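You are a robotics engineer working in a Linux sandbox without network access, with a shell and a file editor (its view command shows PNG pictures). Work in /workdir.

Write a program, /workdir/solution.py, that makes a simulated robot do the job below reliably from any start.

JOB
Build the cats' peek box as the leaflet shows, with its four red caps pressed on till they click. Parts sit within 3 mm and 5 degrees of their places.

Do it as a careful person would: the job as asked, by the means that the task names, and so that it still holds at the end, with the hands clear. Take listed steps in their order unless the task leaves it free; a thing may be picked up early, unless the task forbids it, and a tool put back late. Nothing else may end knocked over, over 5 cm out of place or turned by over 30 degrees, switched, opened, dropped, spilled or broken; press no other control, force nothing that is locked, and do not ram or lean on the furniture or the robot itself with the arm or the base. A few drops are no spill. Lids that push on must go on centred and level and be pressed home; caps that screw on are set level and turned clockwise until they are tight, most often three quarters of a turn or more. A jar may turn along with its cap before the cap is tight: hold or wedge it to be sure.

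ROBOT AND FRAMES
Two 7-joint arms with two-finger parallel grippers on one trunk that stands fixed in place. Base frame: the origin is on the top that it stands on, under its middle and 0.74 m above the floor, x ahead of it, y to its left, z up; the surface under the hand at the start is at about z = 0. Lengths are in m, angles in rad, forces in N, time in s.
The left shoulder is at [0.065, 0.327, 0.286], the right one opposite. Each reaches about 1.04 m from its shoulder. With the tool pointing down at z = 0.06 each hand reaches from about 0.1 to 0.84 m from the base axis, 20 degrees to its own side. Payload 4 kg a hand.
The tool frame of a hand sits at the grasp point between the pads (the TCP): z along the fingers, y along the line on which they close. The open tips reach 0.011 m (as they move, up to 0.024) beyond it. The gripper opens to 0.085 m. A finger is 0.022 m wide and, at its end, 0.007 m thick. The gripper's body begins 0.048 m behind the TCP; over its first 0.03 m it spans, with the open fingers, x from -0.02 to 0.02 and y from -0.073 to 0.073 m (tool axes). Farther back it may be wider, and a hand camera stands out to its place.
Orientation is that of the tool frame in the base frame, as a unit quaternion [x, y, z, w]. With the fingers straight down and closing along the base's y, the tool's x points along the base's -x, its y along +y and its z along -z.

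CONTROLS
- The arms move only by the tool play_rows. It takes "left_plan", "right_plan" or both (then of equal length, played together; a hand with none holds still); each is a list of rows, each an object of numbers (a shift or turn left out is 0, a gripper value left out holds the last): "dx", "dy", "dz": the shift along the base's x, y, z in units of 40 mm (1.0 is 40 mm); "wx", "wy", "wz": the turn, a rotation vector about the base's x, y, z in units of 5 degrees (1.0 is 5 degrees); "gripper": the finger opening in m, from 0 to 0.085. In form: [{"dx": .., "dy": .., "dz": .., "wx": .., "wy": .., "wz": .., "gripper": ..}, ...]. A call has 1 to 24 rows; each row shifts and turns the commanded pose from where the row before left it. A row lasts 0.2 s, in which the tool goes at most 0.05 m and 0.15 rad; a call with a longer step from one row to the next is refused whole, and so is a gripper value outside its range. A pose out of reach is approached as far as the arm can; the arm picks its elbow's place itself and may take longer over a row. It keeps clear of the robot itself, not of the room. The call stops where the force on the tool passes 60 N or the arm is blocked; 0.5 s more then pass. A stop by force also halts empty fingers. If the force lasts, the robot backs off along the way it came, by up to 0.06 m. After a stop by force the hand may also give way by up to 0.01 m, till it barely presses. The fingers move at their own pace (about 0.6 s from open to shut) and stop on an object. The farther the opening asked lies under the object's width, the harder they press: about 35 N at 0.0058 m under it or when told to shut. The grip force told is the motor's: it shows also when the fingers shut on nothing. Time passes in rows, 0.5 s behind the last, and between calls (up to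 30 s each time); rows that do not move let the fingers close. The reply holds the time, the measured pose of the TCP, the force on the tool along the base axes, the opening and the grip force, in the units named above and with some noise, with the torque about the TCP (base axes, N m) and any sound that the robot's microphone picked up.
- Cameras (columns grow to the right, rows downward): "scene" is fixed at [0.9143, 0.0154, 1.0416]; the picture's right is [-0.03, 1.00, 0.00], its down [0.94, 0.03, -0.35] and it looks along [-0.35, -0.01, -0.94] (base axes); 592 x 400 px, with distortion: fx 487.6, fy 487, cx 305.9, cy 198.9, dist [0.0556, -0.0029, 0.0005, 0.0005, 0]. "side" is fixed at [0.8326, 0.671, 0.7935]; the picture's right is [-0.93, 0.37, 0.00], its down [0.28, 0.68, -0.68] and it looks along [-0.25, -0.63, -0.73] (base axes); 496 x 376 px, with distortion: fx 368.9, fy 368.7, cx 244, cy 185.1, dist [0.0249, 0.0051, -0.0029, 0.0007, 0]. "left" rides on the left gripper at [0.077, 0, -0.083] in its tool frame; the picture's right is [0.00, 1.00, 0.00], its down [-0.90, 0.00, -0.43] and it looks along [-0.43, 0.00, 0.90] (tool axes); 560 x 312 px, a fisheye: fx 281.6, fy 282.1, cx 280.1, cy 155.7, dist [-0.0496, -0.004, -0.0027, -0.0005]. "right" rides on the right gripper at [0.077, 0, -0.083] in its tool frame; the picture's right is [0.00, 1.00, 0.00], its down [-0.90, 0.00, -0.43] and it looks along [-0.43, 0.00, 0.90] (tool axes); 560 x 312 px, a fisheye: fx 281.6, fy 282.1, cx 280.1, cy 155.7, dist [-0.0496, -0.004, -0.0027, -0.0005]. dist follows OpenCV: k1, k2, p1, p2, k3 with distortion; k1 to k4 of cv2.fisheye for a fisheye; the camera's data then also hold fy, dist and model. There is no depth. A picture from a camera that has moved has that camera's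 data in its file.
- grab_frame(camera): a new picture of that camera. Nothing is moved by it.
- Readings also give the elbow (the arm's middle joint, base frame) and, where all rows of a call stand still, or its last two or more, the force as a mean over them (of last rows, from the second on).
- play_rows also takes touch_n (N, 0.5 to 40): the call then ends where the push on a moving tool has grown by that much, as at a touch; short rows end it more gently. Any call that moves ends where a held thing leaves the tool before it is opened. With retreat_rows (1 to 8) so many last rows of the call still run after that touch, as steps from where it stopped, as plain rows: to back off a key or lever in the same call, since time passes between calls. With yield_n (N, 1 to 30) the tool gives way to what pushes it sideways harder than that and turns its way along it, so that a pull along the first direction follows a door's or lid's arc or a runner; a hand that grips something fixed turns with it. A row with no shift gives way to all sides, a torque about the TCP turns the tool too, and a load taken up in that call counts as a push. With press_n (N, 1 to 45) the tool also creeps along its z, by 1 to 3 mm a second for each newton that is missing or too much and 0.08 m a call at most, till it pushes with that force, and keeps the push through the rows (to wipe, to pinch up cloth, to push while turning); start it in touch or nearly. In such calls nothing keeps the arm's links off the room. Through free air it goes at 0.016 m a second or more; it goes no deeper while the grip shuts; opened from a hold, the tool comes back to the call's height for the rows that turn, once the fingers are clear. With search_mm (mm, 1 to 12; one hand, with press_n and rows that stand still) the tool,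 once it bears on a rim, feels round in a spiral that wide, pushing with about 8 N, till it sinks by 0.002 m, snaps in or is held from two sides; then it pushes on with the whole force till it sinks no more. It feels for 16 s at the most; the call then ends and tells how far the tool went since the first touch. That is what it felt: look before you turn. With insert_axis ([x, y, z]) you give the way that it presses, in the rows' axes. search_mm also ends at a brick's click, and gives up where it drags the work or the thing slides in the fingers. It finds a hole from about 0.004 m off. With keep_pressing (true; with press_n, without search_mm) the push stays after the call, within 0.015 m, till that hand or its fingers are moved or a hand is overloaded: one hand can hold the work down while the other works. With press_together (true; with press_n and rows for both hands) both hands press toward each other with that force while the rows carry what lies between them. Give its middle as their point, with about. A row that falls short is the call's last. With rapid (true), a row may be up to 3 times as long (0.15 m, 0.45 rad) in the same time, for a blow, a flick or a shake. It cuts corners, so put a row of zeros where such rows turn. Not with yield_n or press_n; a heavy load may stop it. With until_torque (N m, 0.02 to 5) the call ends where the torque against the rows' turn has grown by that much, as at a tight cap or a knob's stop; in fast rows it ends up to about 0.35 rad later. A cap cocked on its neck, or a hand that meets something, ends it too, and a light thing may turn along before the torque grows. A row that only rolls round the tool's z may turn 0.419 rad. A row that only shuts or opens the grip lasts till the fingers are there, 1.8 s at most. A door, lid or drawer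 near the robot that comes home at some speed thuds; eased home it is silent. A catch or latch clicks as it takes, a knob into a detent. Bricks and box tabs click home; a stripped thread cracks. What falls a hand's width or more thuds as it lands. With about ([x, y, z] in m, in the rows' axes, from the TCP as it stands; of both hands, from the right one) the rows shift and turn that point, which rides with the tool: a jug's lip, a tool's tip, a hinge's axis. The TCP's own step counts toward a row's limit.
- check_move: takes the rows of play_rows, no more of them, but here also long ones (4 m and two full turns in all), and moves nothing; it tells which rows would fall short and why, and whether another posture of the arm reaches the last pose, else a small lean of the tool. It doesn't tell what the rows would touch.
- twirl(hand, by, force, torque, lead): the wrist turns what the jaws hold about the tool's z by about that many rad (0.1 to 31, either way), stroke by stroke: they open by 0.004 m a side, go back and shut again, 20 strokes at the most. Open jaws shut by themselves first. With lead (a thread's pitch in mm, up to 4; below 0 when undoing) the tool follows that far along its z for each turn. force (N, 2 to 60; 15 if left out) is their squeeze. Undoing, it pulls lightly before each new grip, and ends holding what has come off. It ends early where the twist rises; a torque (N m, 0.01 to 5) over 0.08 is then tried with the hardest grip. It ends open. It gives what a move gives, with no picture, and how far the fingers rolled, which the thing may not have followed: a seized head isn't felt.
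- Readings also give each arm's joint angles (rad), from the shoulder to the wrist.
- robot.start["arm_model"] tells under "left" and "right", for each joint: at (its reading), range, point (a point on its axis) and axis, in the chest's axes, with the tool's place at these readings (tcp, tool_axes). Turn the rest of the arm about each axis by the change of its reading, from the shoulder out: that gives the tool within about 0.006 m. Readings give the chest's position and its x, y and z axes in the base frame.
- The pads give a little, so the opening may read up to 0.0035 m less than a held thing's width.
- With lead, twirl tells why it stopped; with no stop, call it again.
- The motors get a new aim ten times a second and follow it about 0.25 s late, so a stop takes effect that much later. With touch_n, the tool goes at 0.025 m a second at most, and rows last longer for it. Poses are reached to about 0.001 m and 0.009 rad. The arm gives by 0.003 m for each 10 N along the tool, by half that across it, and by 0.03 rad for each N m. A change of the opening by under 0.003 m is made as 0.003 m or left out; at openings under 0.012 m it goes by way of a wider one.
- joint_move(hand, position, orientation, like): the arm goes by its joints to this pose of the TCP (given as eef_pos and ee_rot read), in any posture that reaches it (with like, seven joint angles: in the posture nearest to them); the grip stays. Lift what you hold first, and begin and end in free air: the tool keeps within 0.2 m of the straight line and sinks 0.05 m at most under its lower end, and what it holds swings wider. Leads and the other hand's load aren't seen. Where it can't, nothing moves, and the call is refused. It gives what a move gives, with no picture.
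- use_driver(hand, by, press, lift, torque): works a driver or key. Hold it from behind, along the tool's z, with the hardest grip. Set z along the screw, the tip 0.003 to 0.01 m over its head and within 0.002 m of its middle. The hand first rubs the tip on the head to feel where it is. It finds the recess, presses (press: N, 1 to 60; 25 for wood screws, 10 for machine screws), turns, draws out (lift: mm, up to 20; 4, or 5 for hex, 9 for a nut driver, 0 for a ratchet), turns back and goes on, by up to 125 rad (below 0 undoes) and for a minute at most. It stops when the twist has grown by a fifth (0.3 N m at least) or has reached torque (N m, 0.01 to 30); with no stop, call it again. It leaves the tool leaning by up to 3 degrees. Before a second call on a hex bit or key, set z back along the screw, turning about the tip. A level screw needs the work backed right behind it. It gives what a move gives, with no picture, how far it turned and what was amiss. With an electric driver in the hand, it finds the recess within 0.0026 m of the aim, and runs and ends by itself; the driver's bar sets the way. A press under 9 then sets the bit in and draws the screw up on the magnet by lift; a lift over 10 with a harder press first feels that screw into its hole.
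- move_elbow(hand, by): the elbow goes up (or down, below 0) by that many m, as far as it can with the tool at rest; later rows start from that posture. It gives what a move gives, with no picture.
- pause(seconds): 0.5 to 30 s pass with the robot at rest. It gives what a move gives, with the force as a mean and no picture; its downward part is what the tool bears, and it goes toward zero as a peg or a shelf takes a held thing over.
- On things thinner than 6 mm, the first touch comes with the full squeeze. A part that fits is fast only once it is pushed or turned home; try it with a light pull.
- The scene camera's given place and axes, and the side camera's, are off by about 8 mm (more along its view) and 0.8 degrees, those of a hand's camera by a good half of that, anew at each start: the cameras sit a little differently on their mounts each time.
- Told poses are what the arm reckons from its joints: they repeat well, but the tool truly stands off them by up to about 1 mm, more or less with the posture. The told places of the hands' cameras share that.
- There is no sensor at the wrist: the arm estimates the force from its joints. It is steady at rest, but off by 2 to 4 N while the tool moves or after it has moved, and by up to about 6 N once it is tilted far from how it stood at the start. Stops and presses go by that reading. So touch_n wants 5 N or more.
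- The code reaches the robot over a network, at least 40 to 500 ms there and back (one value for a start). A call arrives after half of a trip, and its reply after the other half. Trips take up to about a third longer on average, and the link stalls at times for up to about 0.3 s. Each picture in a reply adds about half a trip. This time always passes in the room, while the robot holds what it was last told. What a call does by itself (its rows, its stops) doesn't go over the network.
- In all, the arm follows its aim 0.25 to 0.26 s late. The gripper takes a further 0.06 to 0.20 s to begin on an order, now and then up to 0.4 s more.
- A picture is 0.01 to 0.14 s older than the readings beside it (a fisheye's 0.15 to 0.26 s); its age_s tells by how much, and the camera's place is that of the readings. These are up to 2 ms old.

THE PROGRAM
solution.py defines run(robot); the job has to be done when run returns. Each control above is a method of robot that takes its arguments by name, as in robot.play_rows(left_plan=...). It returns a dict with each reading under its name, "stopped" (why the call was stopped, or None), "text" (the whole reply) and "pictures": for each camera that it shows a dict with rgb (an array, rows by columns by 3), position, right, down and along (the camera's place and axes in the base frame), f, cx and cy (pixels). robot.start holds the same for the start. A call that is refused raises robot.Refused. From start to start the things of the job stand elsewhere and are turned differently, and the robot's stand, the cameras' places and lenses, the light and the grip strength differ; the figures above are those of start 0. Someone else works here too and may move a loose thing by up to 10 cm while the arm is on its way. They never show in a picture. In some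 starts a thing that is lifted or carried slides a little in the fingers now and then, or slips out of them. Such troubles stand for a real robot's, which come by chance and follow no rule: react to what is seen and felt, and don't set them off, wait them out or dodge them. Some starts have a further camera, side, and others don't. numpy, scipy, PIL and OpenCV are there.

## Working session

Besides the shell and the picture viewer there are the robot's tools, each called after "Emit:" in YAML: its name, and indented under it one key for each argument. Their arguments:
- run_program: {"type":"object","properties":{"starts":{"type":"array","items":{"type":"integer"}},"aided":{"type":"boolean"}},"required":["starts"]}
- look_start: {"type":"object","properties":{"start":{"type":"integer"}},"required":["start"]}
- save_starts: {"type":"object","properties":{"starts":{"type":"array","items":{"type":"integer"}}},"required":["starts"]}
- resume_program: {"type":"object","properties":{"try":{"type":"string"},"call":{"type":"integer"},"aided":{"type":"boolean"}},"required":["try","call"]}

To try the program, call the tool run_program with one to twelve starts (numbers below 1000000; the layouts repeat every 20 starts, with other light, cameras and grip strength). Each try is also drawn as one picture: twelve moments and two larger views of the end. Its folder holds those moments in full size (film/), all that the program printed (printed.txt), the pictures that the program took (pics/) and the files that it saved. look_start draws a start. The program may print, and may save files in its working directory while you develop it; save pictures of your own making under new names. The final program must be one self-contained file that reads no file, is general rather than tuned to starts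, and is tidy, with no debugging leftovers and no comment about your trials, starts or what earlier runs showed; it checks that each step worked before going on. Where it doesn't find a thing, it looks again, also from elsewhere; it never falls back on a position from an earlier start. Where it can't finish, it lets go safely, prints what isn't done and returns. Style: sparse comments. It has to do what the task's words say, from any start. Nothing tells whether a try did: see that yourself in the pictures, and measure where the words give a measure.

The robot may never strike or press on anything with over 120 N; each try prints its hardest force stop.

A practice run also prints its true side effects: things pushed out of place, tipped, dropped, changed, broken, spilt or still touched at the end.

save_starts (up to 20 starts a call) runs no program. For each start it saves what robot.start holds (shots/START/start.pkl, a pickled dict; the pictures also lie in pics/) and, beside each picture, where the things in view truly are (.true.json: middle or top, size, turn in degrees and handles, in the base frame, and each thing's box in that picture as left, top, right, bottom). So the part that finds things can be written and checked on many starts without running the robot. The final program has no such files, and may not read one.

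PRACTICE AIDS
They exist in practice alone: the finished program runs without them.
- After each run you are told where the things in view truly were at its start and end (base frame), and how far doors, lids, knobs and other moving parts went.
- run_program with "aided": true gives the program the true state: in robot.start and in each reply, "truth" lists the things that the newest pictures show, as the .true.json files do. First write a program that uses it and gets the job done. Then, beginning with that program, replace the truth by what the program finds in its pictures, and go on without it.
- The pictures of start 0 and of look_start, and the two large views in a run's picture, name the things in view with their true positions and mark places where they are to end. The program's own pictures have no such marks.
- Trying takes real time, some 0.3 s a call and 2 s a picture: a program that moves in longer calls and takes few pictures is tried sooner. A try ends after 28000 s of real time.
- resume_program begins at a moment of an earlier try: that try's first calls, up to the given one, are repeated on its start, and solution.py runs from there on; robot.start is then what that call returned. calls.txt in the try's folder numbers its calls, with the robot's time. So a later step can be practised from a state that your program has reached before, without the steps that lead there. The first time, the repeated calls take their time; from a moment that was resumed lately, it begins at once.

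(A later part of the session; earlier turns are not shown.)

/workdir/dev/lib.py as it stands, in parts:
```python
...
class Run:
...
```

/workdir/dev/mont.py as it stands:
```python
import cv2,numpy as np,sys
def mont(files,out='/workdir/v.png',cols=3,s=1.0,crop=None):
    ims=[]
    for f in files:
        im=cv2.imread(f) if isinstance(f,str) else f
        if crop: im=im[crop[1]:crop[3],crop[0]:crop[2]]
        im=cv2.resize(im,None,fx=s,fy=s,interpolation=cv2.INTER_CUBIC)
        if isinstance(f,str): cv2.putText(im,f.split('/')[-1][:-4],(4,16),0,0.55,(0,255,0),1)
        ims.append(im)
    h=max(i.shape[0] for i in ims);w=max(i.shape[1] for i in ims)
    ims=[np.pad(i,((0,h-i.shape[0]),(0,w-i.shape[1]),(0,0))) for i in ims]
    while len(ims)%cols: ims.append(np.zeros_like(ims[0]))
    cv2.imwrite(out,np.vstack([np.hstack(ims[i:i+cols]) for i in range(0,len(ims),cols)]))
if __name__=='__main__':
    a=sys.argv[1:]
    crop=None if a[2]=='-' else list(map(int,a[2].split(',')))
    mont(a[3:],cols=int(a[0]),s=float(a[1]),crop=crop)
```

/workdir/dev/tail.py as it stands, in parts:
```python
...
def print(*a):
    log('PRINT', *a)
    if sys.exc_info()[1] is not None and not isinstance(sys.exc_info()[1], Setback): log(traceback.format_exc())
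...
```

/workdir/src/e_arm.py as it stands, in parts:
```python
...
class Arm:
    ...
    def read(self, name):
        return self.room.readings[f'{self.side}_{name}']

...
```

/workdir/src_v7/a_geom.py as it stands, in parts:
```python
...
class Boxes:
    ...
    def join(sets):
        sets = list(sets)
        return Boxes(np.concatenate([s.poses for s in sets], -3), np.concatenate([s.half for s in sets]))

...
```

```bash
cd /workdir && cat src/g_find.py src/e_arm.py
```

```text
# ---------------------------------------------------------------- finding the parts

CREDIBLE, SURE = 0.54, 0.7
# Where to search, from the mat's middle: at first for each shape, with a reach, and then for all that is missing.
FIRST_SEARCHES = [(LID, (-0.065, -0.28), (0.15, 0.15)), *[(shape, (0, 0.28), (0.2, 0.15)) for shape in PANELS],
                  (POST, (0.04, -0.2), (0.18, 0.4)), (CAP, (0.04, 0), (0.18, 0.5))]
FIRST_LOOKS = [(0.06, -0.45), (0.05, -0.22), (0.08, 0.02), (0.02, 0.28)]
DISTRICTS = [(x, y) for x in (0.11, -0.12) for y in (0.02, 0.25, -0.21, -0.44, 0.48)]
MOUNTING = sigma(5, 5, 5, 0.6, 0.6, 0.6)
ARM_ERROR = sigma(1.5, 1.5, 1.5, 0.25, 0.25, 0.25)
BOX_AT_REST = sigma(0.25, 0.25, 0.25, 0.05, 0.05, 0.15)
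SEATED = 0.0022
BOX_SHIFTS = np.array([(0, 0, 0), (5, 0, 0), (-5, 0, 0), (0, 5, 0), (0, -5, 0)]) * MM
# The mat with a rim that is not blue, and the leaflet's white foot with bare table before it.
CELL = 0.005
MAT_PATTERN = np.pad(np.ones((67, 169)), 5, constant_values=-2)
FOOT_PATTERN = np.outer((1, 1, 1, 0, -1, -1, -1), np.ones(85))
# Spots on the floor's top and on the mat beside it, with their chroma under a neutral light.
SWATCHES = [(np.array([(x, y, z) for x in range(-70, 71, 20) for y in ys]) * MM, chroma)
            for ys, z, chroma in (((-45, -20, 20, 45), 16, (0.13, 0.37)), ((-110, 110), 0, (-0.075, -0.065)))]


def find_pattern(views, colour, pattern, centre, reach, least):
    """The level pose within reach (x, y) of a centre where a colour best matches a pattern of cells, or None."""
    span, found = np.array(pattern.shape) * CELL / 2 + reach, None
    grid = np.stack(np.meshgrid(*(np.arange(-s, s, CELL) for s in span), [0], indexing='ij'), -1)[:, :, 0]
    tints = [view.tint(colour) * view.open_sight() for view in views]
    for yaw in range(-20, 21):
        spots = apply(flat(*centre, yaw), grid)
        cells = [view.cells(view.project(spots)) for view in views]
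        seen = (sum(tint[at] for tint, at in zip(tints, cells))
                / (sum(view.open_sight()[at] for view, at in zip(views, cells)) + 0.1))
        score = cv2.filter2D(seen, -1, pattern / (pattern > 0).sum()) * (abs(grid[..., :2]) < reach).all(-1)
        if score.max() > least:
            least, found = score.max(), flat(*spots.reshape(-1, 3)[score.argmax(), :2], 0, yaw)
    return found


def lead(views, thing, scene):
    """By how much the pictures favour a thing's pose over its lookalikes."""
    merits = [merit(views, Thing(thing.shape, T), scene) for T in lookalikes(thing.shape, thing.local)]
    return merits[0] - max(merits[1:], default=-100)


def on_mat(T):
    return flat(T[0, 3], T[1, 3], MAT_TOP, math.degrees(math.atan2(T[1, 0], T[0, 0])))


def marker(spot):
    """A stand-in to look at for the patch of table round a spot."""
    return Thing(PATCH, pose((spot[0], spot[1], 0)))


class Lookout(Room):
    """Finds the parts, and keeps track of them."""

    def survey(self):
        for arm in self.arms:
            arm.slide(shifted(arm.aim, max(0, 0.34 - arm.aim[2, 3]) * EZ))
            arm.repose(tool_pose((0.47, arm.outward * 0.4, 0.34), arm.outward * 60))
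        scene = View(self.robot.grab_frame(camera='scene')['pictures']['scene'])
        self.board = Thing(BOARD, self.locate_mat([scene], (0.52, 0), (0.2, 0.35)))
        self.limits = surroundings(self.board.local)
        views = self.calibrate()
        self.balance(views)
        for spot in self.from_mat(FIRST_LOOKS):
            views += self.look_round(marker(spot), 0.31, 3)
        self.adjust(views)
        self.board.local = self.locate_mat(views, self.board.centre(), (0.06, 0.06))
        fit(views, [self.board], {self.board: sigma(10, 10, 0.1, 0.05, 0.05, 1)}, self.things, (6, 5, 4, 3, 2, 1.5, 1))
        self.things.append(self.board)
        foot = find_pattern(views, 'white', FOOT_PATTERN, (self.board.centre()[0] - 0.24, 0, 0), (0.07, 0.15), 0.45)
        self.limits = surroundings(self.board.local, foot)
        for shape, spot, reach in FIRST_SEARCHES:
            for thing in self.candidates(views, shape, self.from_mat([spot])[0], reach):
                if self.missing(shape) and self.has_room(thing):
                    self.things.append(thing)
            if shape is LONG_DIVIDER:
                self.adjust(views)
        for shape in SEATS:
            self.hunt(shape)

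    def locate_mat(self, views, centre, reach):
        for spots in ((), (0.25, -0.25), (0.0,)):
            views += [view for y in spots for view in self.look_round(marker((0.55, y)), 0.36, 2)]
            found = find_pattern(views, 'blue', MAT_PATTERN, (centre[0], centre[1], MAT_TOP), reach, 0.15)
            if found is not None:
                return found
        raise Setback('the mat is not to be seen')

    def calibrate(self):
        """Finds the floor, and from it how the hands' cameras truly sit."""
        centre = self.board.centre()
        for distance in (0.25, 0.3):
            views = [view for arm in self.arms for view in self.look_round(marker(centre), distance, 4, [arm])]
            for T in search(views, FLOOR, centre, (0.15, 0.15), [self.board], count=3):
                self.floor = Thing(FLOOR, on_mat(T))
                for arm in self.arms:
                    arm.mount.local = np.eye(4)
                free = {self.floor: sigma(10, 10, 0.05, 0.02, 0.02, 3), **{arm.mount: MOUNTING for arm in self.arms}}
                fit(views, [self.floor], free, (), (12, 10, 8, 8, 6, 6, 4, 4, 3, 3, 2, 2, 1.5))
                self.things = [self.floor]
                self.adjust(views)
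                if min(support([view], self.floor)[0] for view in views) > CREDIBLE:
                    return views
                for view in views:
                    view.local = np.eye(4)
        raise Setback('the floor is not to be seen')

    def balance(self, views):
        for arm in self.arms:
            casts = [np.median(np.concatenate([view.chroma(apply(self.floor.local, spots)) for view in views
                                               if view.side == arm.side]), 0) - chroma for spots, chroma in SWATCHES]
            arm.mount.cast = np.float32(np.clip(np.mean(casts, 0), -0.2, 0.2))

    def adjust(self, views):
        """Makes the cameras' mounts and the things agree best with all the views."""
        free = {arm.mount: MOUNTING for arm in self.arms}
        free.update({view: sigma(0.4, 0.4, 0.4, 0.06, 0.06, 0.06) for view in views})
        things = [t for t in self.things if t.shape is not BOARD]
        free.update({t: sigma(2, 2, 0.05 if t is self.floor else 1, 0.05, 0.05, 1) for t in things})
        fit(views, things, free, self.things, (2, 1.5, 1, 1, 0.8, 0.8))

    def from_mat(self, spots):
        return list(apply(self.board.local, np.c_[spots, np.zeros(len(spots))]))

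    def missing(self, shape):
        return max(len(SEATS.get(shape, ())), 1) - sum(t.shape is shape for t in self.things)

    def has_room(self, thing):
        """Whether a thing would rest on something there, and not inside it."""
        shape, ground = thing.shape, Boxes.join([self.limits.pick([0]), BOARD.core.pick([0]).at(self.board.local)])
        others = Boxes.join([ground] + [t.shape.core.at(t.at()) for t in self.standing(thing)])
        return ((others.distance(apply(thing.local, shape.filling)) < -MM).mean() < 0.2
                and shape.core.at(thing.local).gap(ground) > -0.005 and shape.hull.at(thing.local).gap(others) < 0.005)

    def haunts(self, shape):
        """Likely poses in which a part is hard to make out by its colour: in the rack, or in the box."""
        poses = [self.floor.at() @ seat for seat in self.open_seats(shape)]
        if shape is LONG_DIVIDER:
            poses += [T @ pose((0, 0, 0.6 * MM), turn(EX, lean)) for T in poses for lean in (-15, 15)]
        return poses + [self.board.local @ seat(x, y, 10.5) for x, y in RACK if shape is POST]

    def candidates(self, views, shape, centre, reach, tumbled=False, seeds=()):
        """The poses of a shape near a spot that the views bear out, best first."""
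        scene = self.standing()
        count = 3 + 2 * self.missing(shape)
        poses = [T for anyhow in {False, tumbled} for T in search(views, shape, centre, reach, scene, anyhow, count)]
        poses += [T for T in self.haunts(shape) if (abs(T[:2, 3] - centre[:2]) < reach).all()]
        things = [Thing(shape, T) for T in [*seeds, *poses]]
        things = [t for t in things if self.has_room(t) or t.local[2, 3] > 0]
        things = [t for t in things if refine(views, t, scene) > CREDIBLE and self.has_room(t)]
        return sorted(things, key=lambda t: -merit(views, t, scene))

    def inspect(self, thing, views):
        """Looks at a loose thing from near by till its pose is beyond doubt, adding to views; tells if it is there."""
        distance, scene, searched, share = 0.17 + thing.shape.radius / 2, self.standing(thing), False, 0
        taken = [v for v in views if np.linalg.norm(v.eye()[:3, 3] - thing.centre()) < 1.6 * distance
                 and v.sees(thing.centre())]
        for _ in range(7):
            near = [v for v in taken if v.sees(thing.centre())]
            if len(near) >= 2:
                trial = Thing(thing.shape, thing.local)
                share = refine(near, trial, scene)
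                if share < SURE and len(near) >= 3 and not searched:
                    self.things.remove(thing)
                    found = self.candidates(near, thing.shape, thing.centre(), (0.02, 0.02), True, [trial.local])
                    self.things.append(thing)
                    if not found and share <= CREDIBLE:
                        return False
                    trial, share, searched = [*found, trial][0], SURE, True
                if share > CREDIBLE:
                    thing.local = trial.local
                    if (share >= SURE or searched) and lead(near, thing, scene) > (15 if thing.shape is POST else 4):
                        return True
            taken.append(self.look_at([thing], distance, taken))
            views.append(taken[-1])
        return searched or share >= SURE

    def hunt(self, shape, near=None):
        """Searches till all the parts of a shape are accounted for: round a spot first, and then all over."""
        spots = self.from_mat(DISTRICTS + RANDOM.uniform(-0.025, 0.025, 2))
        if near is not None:
            spots = [near, near] + sorted(spots, key=lambda spot: np.linalg.norm(spot - near))
        for spot in spots:
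            if not self.missing(shape):
                return
            views = self.look_round(marker(spot), 0.26, 4)
            for thing in self.candidates(views, shape, np.array(spot), (0.15, 0.15), True):
                if self.missing(shape) and self.has_room(thing):
                    self.things.append(thing)
                    if not self.inspect(thing, views):
                        self.things.remove(thing)

    def register(self, views, *without, hand=None, places=()):
        """Lays the box on some views, as one hand reckons or else as both do; gives its support."""
        things, start, tried = [t for t in self.built() if t not in without], self.floor.local, []
        play = [view for view in views if view.side != hand]
        free = dict.fromkeys(play, ARM_ERROR)
        for T in [start, *(shifted(start, by) for by in BOX_SHIFTS), *places]:
            self.floor.local = on_mat(T)
            free[self.floor] = BOX_AT_REST if hand and not tried else sigma(3, 3, 1, 0.1, 0.1, 1)
            for view in play:
                view.local = np.eye(4)
            fit(views, things, free, self.things, (4.5, 3.5) * bool(tried) + (2.6, 2, 1.6, 1.2, 1, 0.8))
            share = pooled_support(views, things, self.things)
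            tried.append((share + 0.03 * (not tried), [key.local for key in free]))
            if share > SURE:
                break
        for key, T in zip(free, max(tried, key=lambda trial: trial[0])[1]):
            key.local = T
        return pooled_support(views, things, self.things)

    def sits(self, part, views):
        """Whether the views show a part of the box on its seat, or too little of it to doubt that."""
        if part in self.clicked or part.shape is LID and self.clicked:
            return True
        trial, scene = Thing(part.shape, part.at()), [t for t in self.things if t is not part]
        fit(views, [trial], {trial: sigma(2, 2, 3, 1, 1, 2)}, scene)
        share, seen = support(views, trial, scene)
        return ((share - CREDIBLE) * seen > -5 and lead(views, trial, scene) > -10
                and misfit(part.shape, trial.local, part.at()) < SEATED + 0.04 / (seen + 1))

    def check_box(self, views):
        if any(merit(views, part, self.things) < -12 for part in self.built()):
            raise Setback('a part of the box looks out of place')

    def review(self):
        """Looks the box over: finds it again if it has moved, and takes the parts that do not sit for loose ones."""
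        views = self.look_round(marker(self.floor.centre()), 0.27, 4)
        if self.register(views) < CREDIBLE:
            scene = [t for t in self.standing() if t not in self.built()]
            places = [T @ way for T in search(views, FLOOR, self.floor.centre(), (0.12, 0.12), scene, count=4)
                      for way in FLOOR.alike]
            self.register(views, places=[T for T in places if apart(T, self.floor.local)[1] < 90])
        for shape in reversed(SEATS):
            for part in self.built():
                if part.shape is shape and not self.sits(part, views):
                    part.loosen()
            if shape is LID and not self.open_seats(LID):
                break


# ---------------------------------------------------------------- arms

UPPER_ARM, FOREARM, WRIST_TO_TCP = 0.4208, 0.3143, 0.3096
WIDE_OPEN = 0.085
ROW_KEYS = ('dx', 'dy', 'dz', 'wx', 'wy', 'wz')
ROW_UNITS = np.repeat([0.04, math.radians(5)], 3)


class Setback(Exception):
    """A step did not go as planned."""


class BadHold(Setback):
    """A part has shifted in the fingers so that it has to be taken anew."""


class Lost(Setback):
    """A part is not where it was."""

    def __init__(self, shape, near):
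        super().__init__(f'lost a {shape.name}')
        self.shape, self.near = shape, near


def tip_reach(width):
    return math.sqrt(0.0575 ** 2 - (width / 2 - 0.0055) ** 2) - 0.0335


def gripper(width):
    """The hand as boxes in its tool frame: the two pads first, the camera and the wrist last."""
    h, t = width / 2 / MM, tip_reach(width) / MM
    links = [(-11, 11, h, h + 7.5, t - 37.5, t), (-8, 8, h + 7, h + 14, t - 37.5, t - 5.5),
             (-19.5, 19.5, h, h + 15, t - 52, t - 37.5), (-14, 14, h + 15, h + 31, t - 60, t - 44),
             (-19.5, 19.5, min(h, 12), max(h + 31, 62), -95, t - 52)]
    return Boxes.spans(*[(x0, x1, s * y0, s * y1, z0, z1) for x0, x1, y0, y1, z0, z1 in links for s in (-1, 1)],
                       (-20, 20, -30, 30, -95, -48), (-62, 38, -43, 43, -150, -80), (30, 98, -16, 16, -125, -79),
                       (-47, 76, -50, 50, -180, -125), (-47, 47, -47, 47, -330, -180))


def glide(A, B, count, long_way=False):
    """Poses on the straight line from A to B, leaning and turning evenly."""
    (lean0, yaw0), (lean1, yaw1) = lean_and_yaw(A[:3, :3]), lean_and_yaw(B[:3, :3])
    by = wrapped(yaw1 - yaw0)
    by -= math.copysign(2 * math.pi, by) * long_way
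    f = (np.arange(count)[:, None] + 1) / count
    R = rot(lean0 + f * (lean1 - lean0)) @ rot((yaw0 + f * by) * EZ) @ DOWN
    return pose(A[:3, 3] + f * (B[:3, 3] - A[:3, 3]), R)


def wrapped(angle):
    return (angle + math.pi) % (2 * math.pi) - math.pi


def as_rows(start, poses):
    return [dict(zip(ROW_KEYS, map(float, offset(B, A) / ROW_UNITS))) for A, B in zip([start, *poses], poses)]


def paced(start, poses, step=0.04, spin=0.14):
    """The same path in steps that one row each can take."""
    rows = []
    for A, B in zip([start, *poses], poses):
        d = offset(B, A)
        count = max(1, math.ceil(max(np.linalg.norm(d[:3]) / step, np.linalg.norm(d[3:]) / spin) - 1e-6))
        rows += [nudged(A, d * (k + 1) / count) for k in range(count)]
    return rows


def backed(tools, by):
    return shifted(tools, -by * tools[..., :3, 2])


def leaning(tools):
    return np.arccos(np.clip(-tools[..., 2, 2], -1, 1))


class Arm:
    def __init__(self, room, side):
        self.room, self.side, self.outward = room, side, 1 if side == 'left' else -1
        start = room.robot.start
        model = start['arm_model'][side]
        chest = pose(start['chest position'], np.transpose(start['chest axes']))
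        self.shoulder = apply(chest, np.array([[*model['point'][0][:2], model['point'][1][2]]]))[0]
        self.first_sign = np.sign(model['axis'][0][2])
        self.last_sign = np.sign(np.dot(model['axis'][6], model['tool_axes'][2]))
        self.mount, self.held, self.grip, self.failures = Mount(), None, 0.0, []
        self.aim = self.at()
        self.camera = inv(self.aim) @ View(start['pictures'][side]).told

    def read(self, name):
        return self.room.readings[f'{self.side}_{name}']

    def at(self):
        return pose(self.read('eef_pos'), Rotation.from_quat(self.read('ee_rot')).as_matrix())

    def width(self):
        return float(np.clip(self.read('grip_width'), 0, WIDE_OPEN))

    def holds(self, width, within=0.0016):
        return self.read('grip_force') > 5 and self.width() > 0.002 and abs(self.width() - width) < within

    def joints(self, poses):
        """Where the wrist and the raised elbow are at each pose."""
        wrist = backed(poses, WRIST_TO_TCP)[..., :3, 3]
        line = wrist - self.shoulder
        far = np.linalg.norm(line, axis=-1, keepdims=True)
        along = (UPPER_ARM ** 2 - FOREARM ** 2 + far ** 2) / (2 * far)
        up = unit(EZ - line * line[..., 2:] / far ** 2) * np.sqrt(np.maximum(UPPER_ARM ** 2 - along ** 2, 0))
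        return wrist, self.shoulder + line * along / far + up

    def bones(self, poses):
        """Points along the arm, from the back of the hand to the elbow."""
        wrist, elbow = self.joints(poses)
        back = backed(poses, 0.2)[..., :3, 3]
        return np.stack([back, *np.linspace((back + wrist) / 2, wrist, 2), *np.linspace(wrist, elbow, 6)[1:]], -2)

    def posture(self, poses):
        """The wrist's distance from the shoulder, its bend and its roll."""
        z, (wrist, elbow) = poses[..., :3, 2], self.joints(poses)
        forearm = unit(wrist - elbow)
        hinge = np.cross(z, forearm)
        roll = np.arctan2((hinge * poses[..., :3, 0]).sum(-1), (hinge * poses[..., :3, 1]).sum(-1))
        return np.linalg.norm(wrist - self.shoulder, axis=-1), np.arccos(np.clip((forearm * z).sum(-1), -1, 1)), roll

    def strain(self, poses):
        """0 for easy poses, more near the joints' ends, infinite out of reach."""
        far, bend, roll = self.posture(poses)
        from_other = np.linalg.norm(backed(poses, WRIST_TO_TCP)[..., :2, 3] - self.shoulder[:2] * (1, -1), axis=-1)
        cost = (np.maximum(far - 0.67, 0) * 15 + np.maximum(bend - 1.7, 0) * 3 + np.maximum(0.5 - bend, 0) * 3
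                + np.maximum(abs(roll) - 2.4, 0) * 2 + np.maximum(0.27 - from_other, 0) * 15)
        return np.where((far < 0.72) & (far > 0.27) & (bend < 1.96) & (bend > 0.15) & (abs(roll) < 2.9), cost, np.inf)

    def long_way(self, goal):
        """Whether the wrist has to turn the long way round to get to a pose."""
        roll = np.unwrap(self.posture(np.array([self.aim, *glide(self.aim, goal, 12)]))[2])
        now = self.read('joint angles')[6] * self.last_sign
        return abs(now + wrapped(roll[0] - now) + roll[-1] - roll[0]) > math.pi

    def play(self, poses, grip=None, rest=0, **options):
        """Plays one row to each pose and then rests; gives why the arm stopped, if it did."""
        rows = as_rows(self.aim, poses) + [{} for _ in range(rest)]
        if grip is not None:
            rows[0]['gripper'] = float(np.clip(grip, 0, WIDE_OPEN))
        for i in range(0, len(rows), 24):
            stopped = self.room.call('play_rows', **{f'{self.side}_plan': rows[i:i + 24]}, **options)['stopped']
            if stopped or self.held and not self.holds(self.grip):
                break
        self.aim = poses[-1] if len(poses) else self.aim
        shift, angle = apart(self.aim, self.at())
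        if stopped or shift > 1.2 * MM or angle > 0.6:
            self.aim = self.at()
        return stopped

    def slide(self, goal, step=0.03, **options):
        return self.play(paced(self.aim, [goal], step), **options)

    def steer(self, goal, step, **options):
        """Slides to a pose, making up for how far the hand now stands off its aim."""
        self.aim = self.at()
        return self.slide(goal, step, **options)

    def set_grip(self, width):
        self.play([], width, rest=1)

    def shortfall(self, poses):
        """Why the arm could not follow a path, if it could not."""
        every = math.ceil(len(poses) / 24)
        rows = as_rows(self.aim, list(poses)[::-every][::-1])
        try:
            return self.room.robot.check_move(**{f'{self.side}_plan': rows})['text'].partition('fall short')[2]
        except self.room.robot.Refused as refusal:
            return str(refusal)

    def repose(self, T):
        """Goes to a pose by the joints, ending in the usual elbow-up posture."""
        _, bend, roll = self.posture(T)
        line = self.joints(T)[0] - self.shoulder
        like = [self.first_sign * math.atan2(line[1], line[0]), 0.6, 0, 1.5, 0, bend, self.last_sign * roll]
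        self.room.call('joint_move', hand=self.side, position=T[:3, 3].tolist(), like=list(map(float, like)),
                       orientation=Rotation.from_matrix(T[:3, :3]).as_quat().tolist())
        self.aim = self.at()
```

```bash
cd /workdir && cat dev/track.py; python dev/track.py 038_start353 "short_divider" 150 240 2>&1 | head -40; sed -n 150,165p runs/038_start353/calls.txt | cut -c1-250
```

```text
# track.py RUN name : when the true places of things change
exec(open('/workdir/dev/lib.py').read())
R=Run(sys.argv[1]); last=None
for n in sorted(R.R):
    nm,r=R.R[n]
    if nm=='grab_frame' and r.get('truth') is not None:
        cur=sorted((tuple(int(round(c*1000)) for c in t['centre']),t.get('tilt')) for t in r['truth'] if sys.argv[2] in t['name'])
        if len(sys.argv)>3 and not int(sys.argv[3])<=n<=int(sys.argv[4]): continue
        key=[tuple(np.round(np.array(c[0])/(1 if len(sys.argv)>5 else 5))) for c in cur]
        if key!=last: print(n,list(r['pictures'])[0],round(r.get('clock',0)),cur)
        last=key
153 right 0 []
150 289.3 s check_move
151 294.8 s play_rows
152 296.0 s play_rows
153 296.2 s grab_frame
154 299.3 s check_move
155 307.0 s play_rows
156 308.6 s play_rows
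157 308.7 s check_move
158 314.2 s play_rows
159 315.6 s play_rows
160 317.8 s play_rows
161 319.1 s play_rows
162 320.7 s play_rows
163 321.1 s check_move
164 326.5 s play_rows
165 327.3 s play_rows
```

View /workdir/runs/038_start353/film.png

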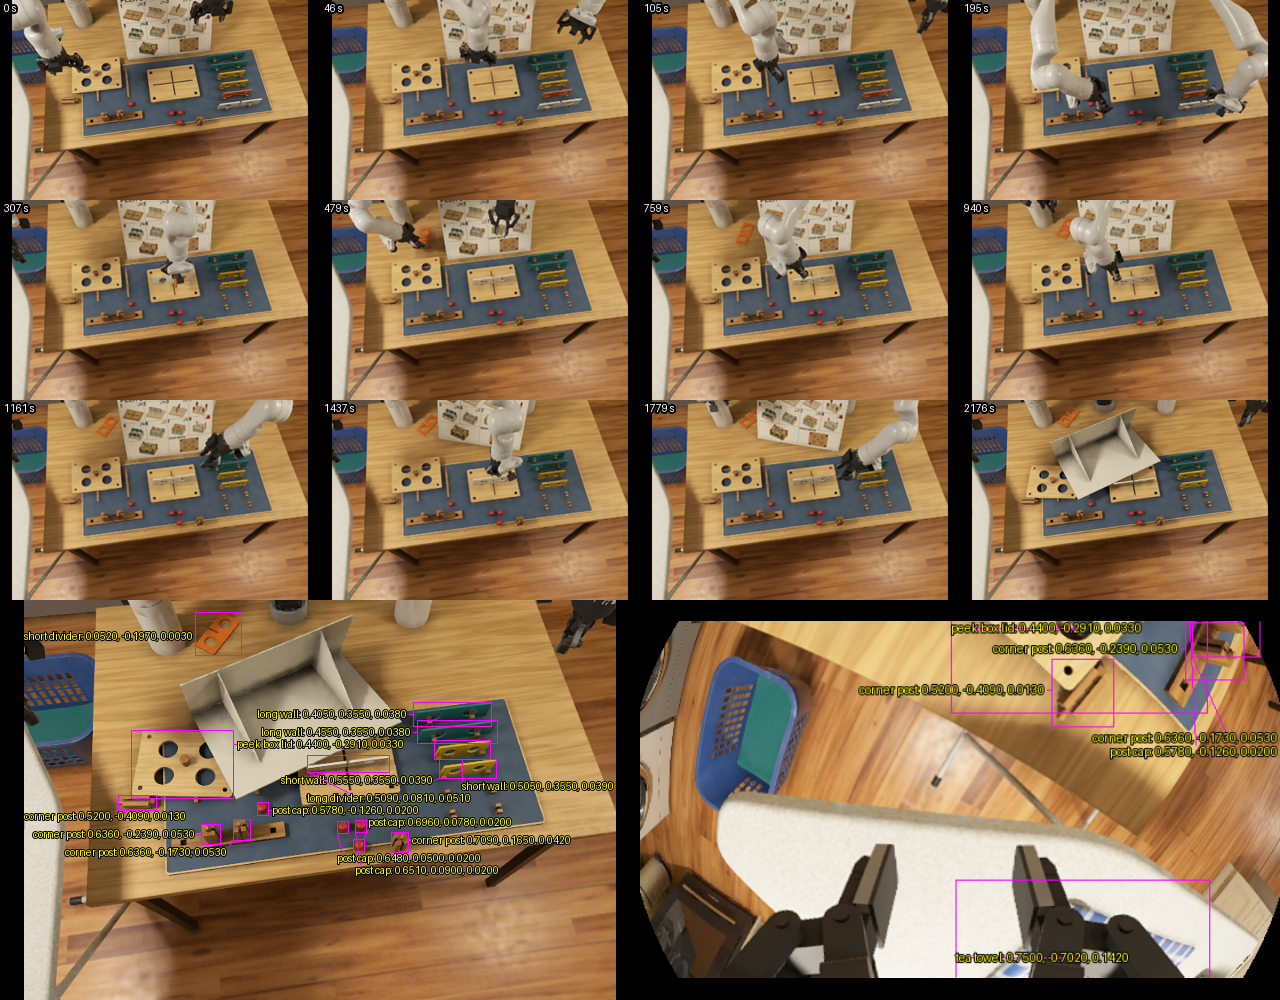

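```bash
cd /workdir && cat > dev/ld.py <<'EOF'
exec(open('/workdir/dev/lib.py').read())
import glob
for name in sorted(sum((glob.glob(f'/workdir/runs/{p}_*') for p in sys.argv[1:]),[])):
    R=Run(name.split('/')[-1]); last=None; out=[]
    log=open(name+'/log.txt').read().splitlines()
    th=[int(l[1:].split()[0]) for l in log if 'THREAD long divider' in l]
    th2=[int(l[1:].split()[0]) for l in log if 'THREAD short divider' in l]
    clock=0
    for n in sorted(R.R):
        nm,r=R.R[n]
        clock=r.get('clock',clock)
        if nm=='grab_frame' and r.get('truth') is not None and th and n>=th[0] and (not th2 or n<=th2[0]):
            cur=[(tuple(int(round(c*1000)) for c in t['centre']),t.get('tilt')) for t in r['truth'] if 'long divider' in t['name']]
            if cur and cur!=last: out.append(f'{n}@{round(clock)}:{cur[0][0][0]},{cur[0][0][2]}/{cur[0][1]}'); last=cur
    print(name.split('/')[-1],th,th2[:1],' '.join(out[:10]))
EOF
python dev/ld.py 035 037 038
```

```text
035_start330 [111] [149] 111@244:500,52/0
035_start331 [110] [147] 110@245:500,52/0
035_start332 [110] [144] 110@240:500,52/0
035_start333 [111] [147] 111@238:500,52/0
035_start334 [153, 197] [233] 153@382:500,52/0 158@397:507,52/15 186@460:501,73/0 189@468:502,73/0 191@471:501,66/0 196@479:501,52/0 197@479:500,52/0
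035_start335 [106] [140] 106@241:450,53/0 111@256:450,52/0
035_start336 [107] [143] 107@226:500,52/0
035_start337 [112] [146] 112@261:500,52/0 117@277:500,52/0
035_start338 [111] [148] 111@232:500,53/0 116@246:500,52/0
035_start339 [107, 215] [283] 107@258:500,52/0 130@310:493,52/15 204@468:500,75/0 209@480:501,66/0 214@487:500,52/0
037_start340 [109] [143] 109@218:500,52/0
037_start341 [154] [192] 154@368:500,52/0
037_start342 [150] [190] 150@338:500,54/0 152@341:501,53/1 155@344:501,52/0 161@360:500,52/0
037_start343 [110] [147] 110@241:500,52/0
037_start344 [153] [191] 153@345:500,52/0
037_start345 [111] [148] 111@234:500,52/0 116@248:500,52/0
037_start346 [107] [144] 107@270:500,52/0
037_start347 [112] [149] 112@235:500,52/0
037_start348 [110] [143] 110@248:501,53/1 115@264:500,52/0 142@308:501,52/2
037_start349 [110] [147] 110@245:500,52/0
038_start350 [150, 264] [367] 150@342:500,52/0 173@390:492,52/16 252@566:499,62/3 258@579:499,65/2 263@585:499,53/0 269@600:500,52/0
038_start351 [110] [147] 110@252:500,52/0
038_start352 [108, 149] [185] 108@238:500,52/0 113@253:507,52/15 138@303:500,74/0 143@312:500,65/0 148@318:500,52/0
038_start353 [107, 214] [] 107@227:500,52/0 130@269:493,52/15 203@404:501,74/0 206@410:500,74/0 208@413:500,66/0 213@418:500,52/0 1020@2134:509,51/18
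038_start354 [150, 254, 298] [337] 150@355:500,53/0 155@370:500,52/0 173@405:493,52/15 242@536:502,74/0 248@548:499,66/0 253@554:500,52/0 259@570:493,52/15 286@622:500,74/1 292@634:500,65/0 297@641:500,52/0
038_start355 [106] [140] 106@231:450,52/0
038_start356 [108] [145] 108@254:500,52/0
038_start357 [109, 154] [188] 109@234:500,52/0 114@249:493,52/15 141@299:501,75/0 148@320:500,65/0 153@326:501,52/0 159@340:500,52/0
038_start358 [109] [151] 109@225:500,53/1 117@232:501,53/1 123@247:500,52/0
038_start359 [108] [143] 108@220:500,52/0
```

```bash
cd /workdir && cat > dev/ld2.py <<'EOF'
exec(open('/workdir/dev/lib.py').read())
for name,a,b in [('035_start339',107,133),('038_start350',150,175),('038_start353',107,133),('038_start354',150,175),('038_start352',106,115),('038_start357',107,116),('037_start348',108,144)]:
    R=Run(name); out=[]; clock=0
    for n in sorted(R.R):
        nm,r=R.R[n]
        clock=r.get('clock',clock)
        if a<=n<=b and r.get('truth') is not None and nm=='grab_frame':
            cur=[(tuple(int(round(c*1000)) for c in t['centre']),t.get('tilt')) for t in r['truth'] if 'long divider' in t['name']]
            out.append(f'{n}{list(r["pictures"])[0][0]}@{round(clock)}:'+(f'{cur[0][0][0]}/{cur[0][1]}' if cur else '-'))
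    print(name,' '.join(out))
EOF
python dev/ld2.py; sed -n 105,133p runs/038_start353/calls.txt | tr '\n' ';'; cat src/b_shapes.py | sed -n 60,166p
```

```text
035_start339 107r@258:500/0 112l@274:500/0 113r@274:500/0 116l@281:500/0 120l@290:500/0 123l@297:500/0 130l@310:493/15 133r@315:493/15
038_start350 150r@342:500/0 155l@357:500/0 156r@357:500/0 159l@363:500/0 163l@371:500/0 166l@377:500/0 173l@390:492/16
038_start353 107r@227:500/0 112l@241:500/0 113r@241:500/0 116l@246:500/0 120l@253:500/0 123l@258:500/0 130l@269:493/15 133r@274:493/15
038_start354 150r@355:500/0 155l@370:500/0 156r@370:500/0 159l@377:500/0 163l@386:500/0 166l@392:500/0 173l@405:493/15
038_start352 107l@238:500/0 108r@238:500/0 113l@253:507/15 114r@253:507/15
038_start357 108l@234:500/0 109r@234:500/0 114l@249:493/15 115r@249:493/15
037_start348 109l@248:501/1 110r@248:501/1 115l@264:500/0 116r@264:500/0 119l@270:500/0 122l@276:500/0 125l@281:500/0 132l@293:500/0 135r@298:500/0 137l@301:500/0 138r@301:500/0 142l@308:501/2 143r@308:501/2
105 227.1 s play_rows;106 227.2 s grab_frame;107 227.4 s grab_frame;108 233.8 s play_rows;109 238.4 s play_rows;110 239.5 s play_rows;111 241.1 s play_rows;112 241.2 s grab_frame;113 241.4 s grab_frame;114 242.1 s check_move;115 245.9 s play_rows;116 246.1 s grab_frame;117 246.5 s check_move;118 251.9 s play_rows;119 252.8 s play_rows;120 252.9 s grab_frame;121 253.9 s check_move;122 258.4 s play_rows;123 258.5 s grab_frame;124 260.3 s play_rows;125 262.1 s play_rows;126 263.4 s play_rows;127 264.7 s play_rows;128 264.9 s check_move;129 269.2 s play_rows;130 269.3 s grab_frame;131 270.0 s check_move;132 274.0 s play_rows;133 274.1 s grab_frame;                if full.sum() in (1, 3):
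                    s = -sides[full][0] if full.sum() == 1 else sides[~full][0]
                    yield np.r_[p, u, s[0] * v, s[1] * w, RIDGE if full.sum() == 1 else HOLLOW]

    def round_edges(self, centre, up, r, first, second, kind):
        angles = spaced(0, 2 * math.pi, min(0.55, self.step / r))
        radial = np.c_[np.cos(angles), np.sin(angles), 0 * angles] @ swing(EZ, up).T
        return [np.r_[centre + r * n, np.cross(up, n), first @ np.array([n, up]), second @ np.array([n, up]), kind]
                for n in radial]

    def facing(self, eye, which=slice(None)):
        """Which edge points an eye (..., 3) in the part's own axes could see."""
        rays = unit(eye[..., None, :] - self.points[which])
        count = (np.einsum('nkj,...nj->...nk', self.normals[which], rays) > 0.02).sum(-1)
        kind = self.kind[which]
        return np.where(kind == HOLLOW, count == 2, np.where(kind == RIDGE, count > 0, count == 1))

    def edges(self, eye):
        """Points and directions of the edges and outlines that face an eye."""
        seen = self.facing(eye)
        points, along = [self.points[seen]], [self.along[seen]]
        for a, b, n in zip(self.profile, self.profile[1:], self.slopes):
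            cosine = (n @ a - n[1] * eye[2]) / (n[0] * math.hypot(eye[0], eye[1]) + 1e-12)
            for sign in (-1, 1) if abs(cosine) < 0.9 else ():
                angle = math.atan2(eye[1], eye[0]) + sign * math.acos(cosine)
                plane = np.array([(math.cos(angle), math.sin(angle), 0), EZ])
                at = spaced(0, 1, self.step / np.linalg.norm(b - a))[:, None]
                points.append((a + at * (b - a)) @ plane)
                along.append(unit(b - a) @ plane + 0 * at)
        return np.concatenate(points), np.concatenate(along)


def misfit(shape, T, place):
    """How far a part's corners lie from those of a place, whichever way round it may sit there."""
    ways = apply(place @ np.array(shape.alike), shape.marks)
    return np.linalg.norm(apply(T, shape.marks) - ways, axis=-1).max(1).min()


def spaced(start, end, step):
    count = max(1, round((end - start) / step))
    return start + (np.arange(count) + 0.5) / count * (end - start)


def mirrored(x, y):
    return [(sx * x, sy * y) for sx, sy in ((1, 1), (-1, 1), (-1, -1), (1, -1))]


def square(x, y, half, z0, z1):
    return x - half, x + half, y - half, y + half, z0, z1


def panel(name, colour, length, height, peek_at, peek_radius, notch=None):
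    return Shape(name, colour, [(-length / 2, length / 2, -2.5, 2.5, 0, height)],
                 cuts=[(-2.9, 2.9, -2.5, 2.5, *notch)] if notch else (),
                 holes=[((x, y, height / 2), unit((0, y, 0)), peek_radius) for x, y in mirrored(peek_at, 2.5)],
                 turns=[turn(axis, 180) for axis in ([EZ] if notch else [EZ, EX, EY])])


CORNERS = mirrored(97, 67)
FLOOR = Shape('floor', 'pale', [(-115, 115, -85, 85, 0, 16)],
              cuts=[square(x, y, 6.25, 4, 16) for x, y in CORNERS]
              + [(-94.2, 94.2, -2.75, 2.75, 12, 16), (-2.75, 2.75, -64.2, 64.2, 12, 16)],
              corner=7, step=4, turns=[turn(EZ, 180)])
LID = Shape('lid', 'pale', [(-115, 115, -85, 85, 0, 6)], turned=[(10.8, 6), (10.8, 28.5), (9.8, 30)],
            holes=[((x, y, z), up, r) for places, r in ((CORNERS, 5.3), (mirrored(48, 35), 22.8))
                   for x, y in places for z, up in ((6, EZ), (0, -EZ))],
            corner=7, step=4, turns=[turn(EZ, 180)])
# The sight passes through the lid's peek holes, between these bars.
LID.screen = Boxes.spans(*[(x0, x1, -85, 85, 0, 6) for x0, x1 in ((-115, -65), (-31, 31), (65, 115))],
                         *[(-115, 115, y0, y1, 0, 6) for y0, y1 in ((-85, -51), (-19, 19), (51, 85))],
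                         square(0, 0, 7, 6, 30))
POST = Shape('post', 'brown', [square(0, 0, 12.7, 11.5, 69.5), square(0, 0, 5.9, 0, 11.5)],
             cuts=[(6, 12.7, -2.7, 2.7, 11.5, 69.5), (-2.7, 2.7, 6, 12.7, 11.5, 69.5)],
             turned=[(4.8, 69.5), (4.8, 82), (3.6, 84.5)], step=2.5)
CAP = Shape('cap', 'red', turned=[(11.7, 0), (11.7, 11), (11.2, 14.8), (9.2, 18.5)], holes=[((0, 0, 0), -EZ, 5.2)],
            step=2.5, turns=[turn(EZ, angle) for angle in range(30, 360, 30)])
LONG_DIVIDER = panel('long divider', 'white', 188, 61, 48, 18, (30.5, 61))
SHORT_DIVIDER = panel('short divider', 'orange', 128, 61, 34, 17, (0, 30.5))
LONG_WALL = panel('long wall', 'green', 181, 57, 45, 18)
SHORT_WALL = panel('short wall', 'yellow', 121, 57, 28, 15)
PANELS = (LONG_WALL, SHORT_WALL, SHORT_DIVIDER, LONG_DIVIDER)

MAT_TOP, CAP_HEIGHT = 10 * MM, 20 * MM
HOLDERS = [(x, 279) for x in range(-125, 126, 50)]
RACK = [(105, -282 + 66 * k) for k in (-1.5, -0.5, 0.5, 1.5)]
BOARD = Shape('mat', 'blue', [(-166, 166, -421, 421, 0, 10), (87, 123, -407, -157, 10, 22)]
              + [(-140, 10, y - 5, y + 5, 10, 18) for y in (-349, -211)]
              + [(x + sx * 0.26, x + sx, y + sy - 5.7, y + sy + 5.7, 10, 25)
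                 for x, y in HOLDERS for sx, sy in mirrored(11, 53)],
              cuts=[square(x, y, 6.2, 11, 22) for x, y in RACK], corner=12, step=6)
PATCH = Shape('table', 'blue', [(-50, 50, -50, 50, 10, 50)], step=50)


def seat(x, y, z, yaw=0):
    return flat(x * MM, y * MM, z * MM, yaw)


# The leaflet's steps: each part's seats on the floor, and the heights (mm) over them where it has to thread in.
SEATS = {LONG_DIVIDER: [seat(0, 0, 12)],
         SHORT_DIVIDER: [seat(0, 0, 12, 90)],
         POST: [seat(x, y, 4.5, 180 + 90 * k) for k, (x, y) in enumerate(CORNERS)],
         LONG_WALL: [seat(0, y, 16) for y in (-67, 67)],
         SHORT_WALL: [seat(x, 0, 16, 90) for x in (-97, 97)],
         LID: [seat(0, 0, 74)],
         CAP: [seat(x, y, 80) for x, y in CORNERS]}
GATES = {LONG_DIVIDER: (4,), SHORT_DIVIDER: (61, 30.5, 4), POST: (11.5,),
         LONG_WALL: (73, 58), SHORT_WALL: (73, 58), LID: (15,), CAP: (9,)}
```

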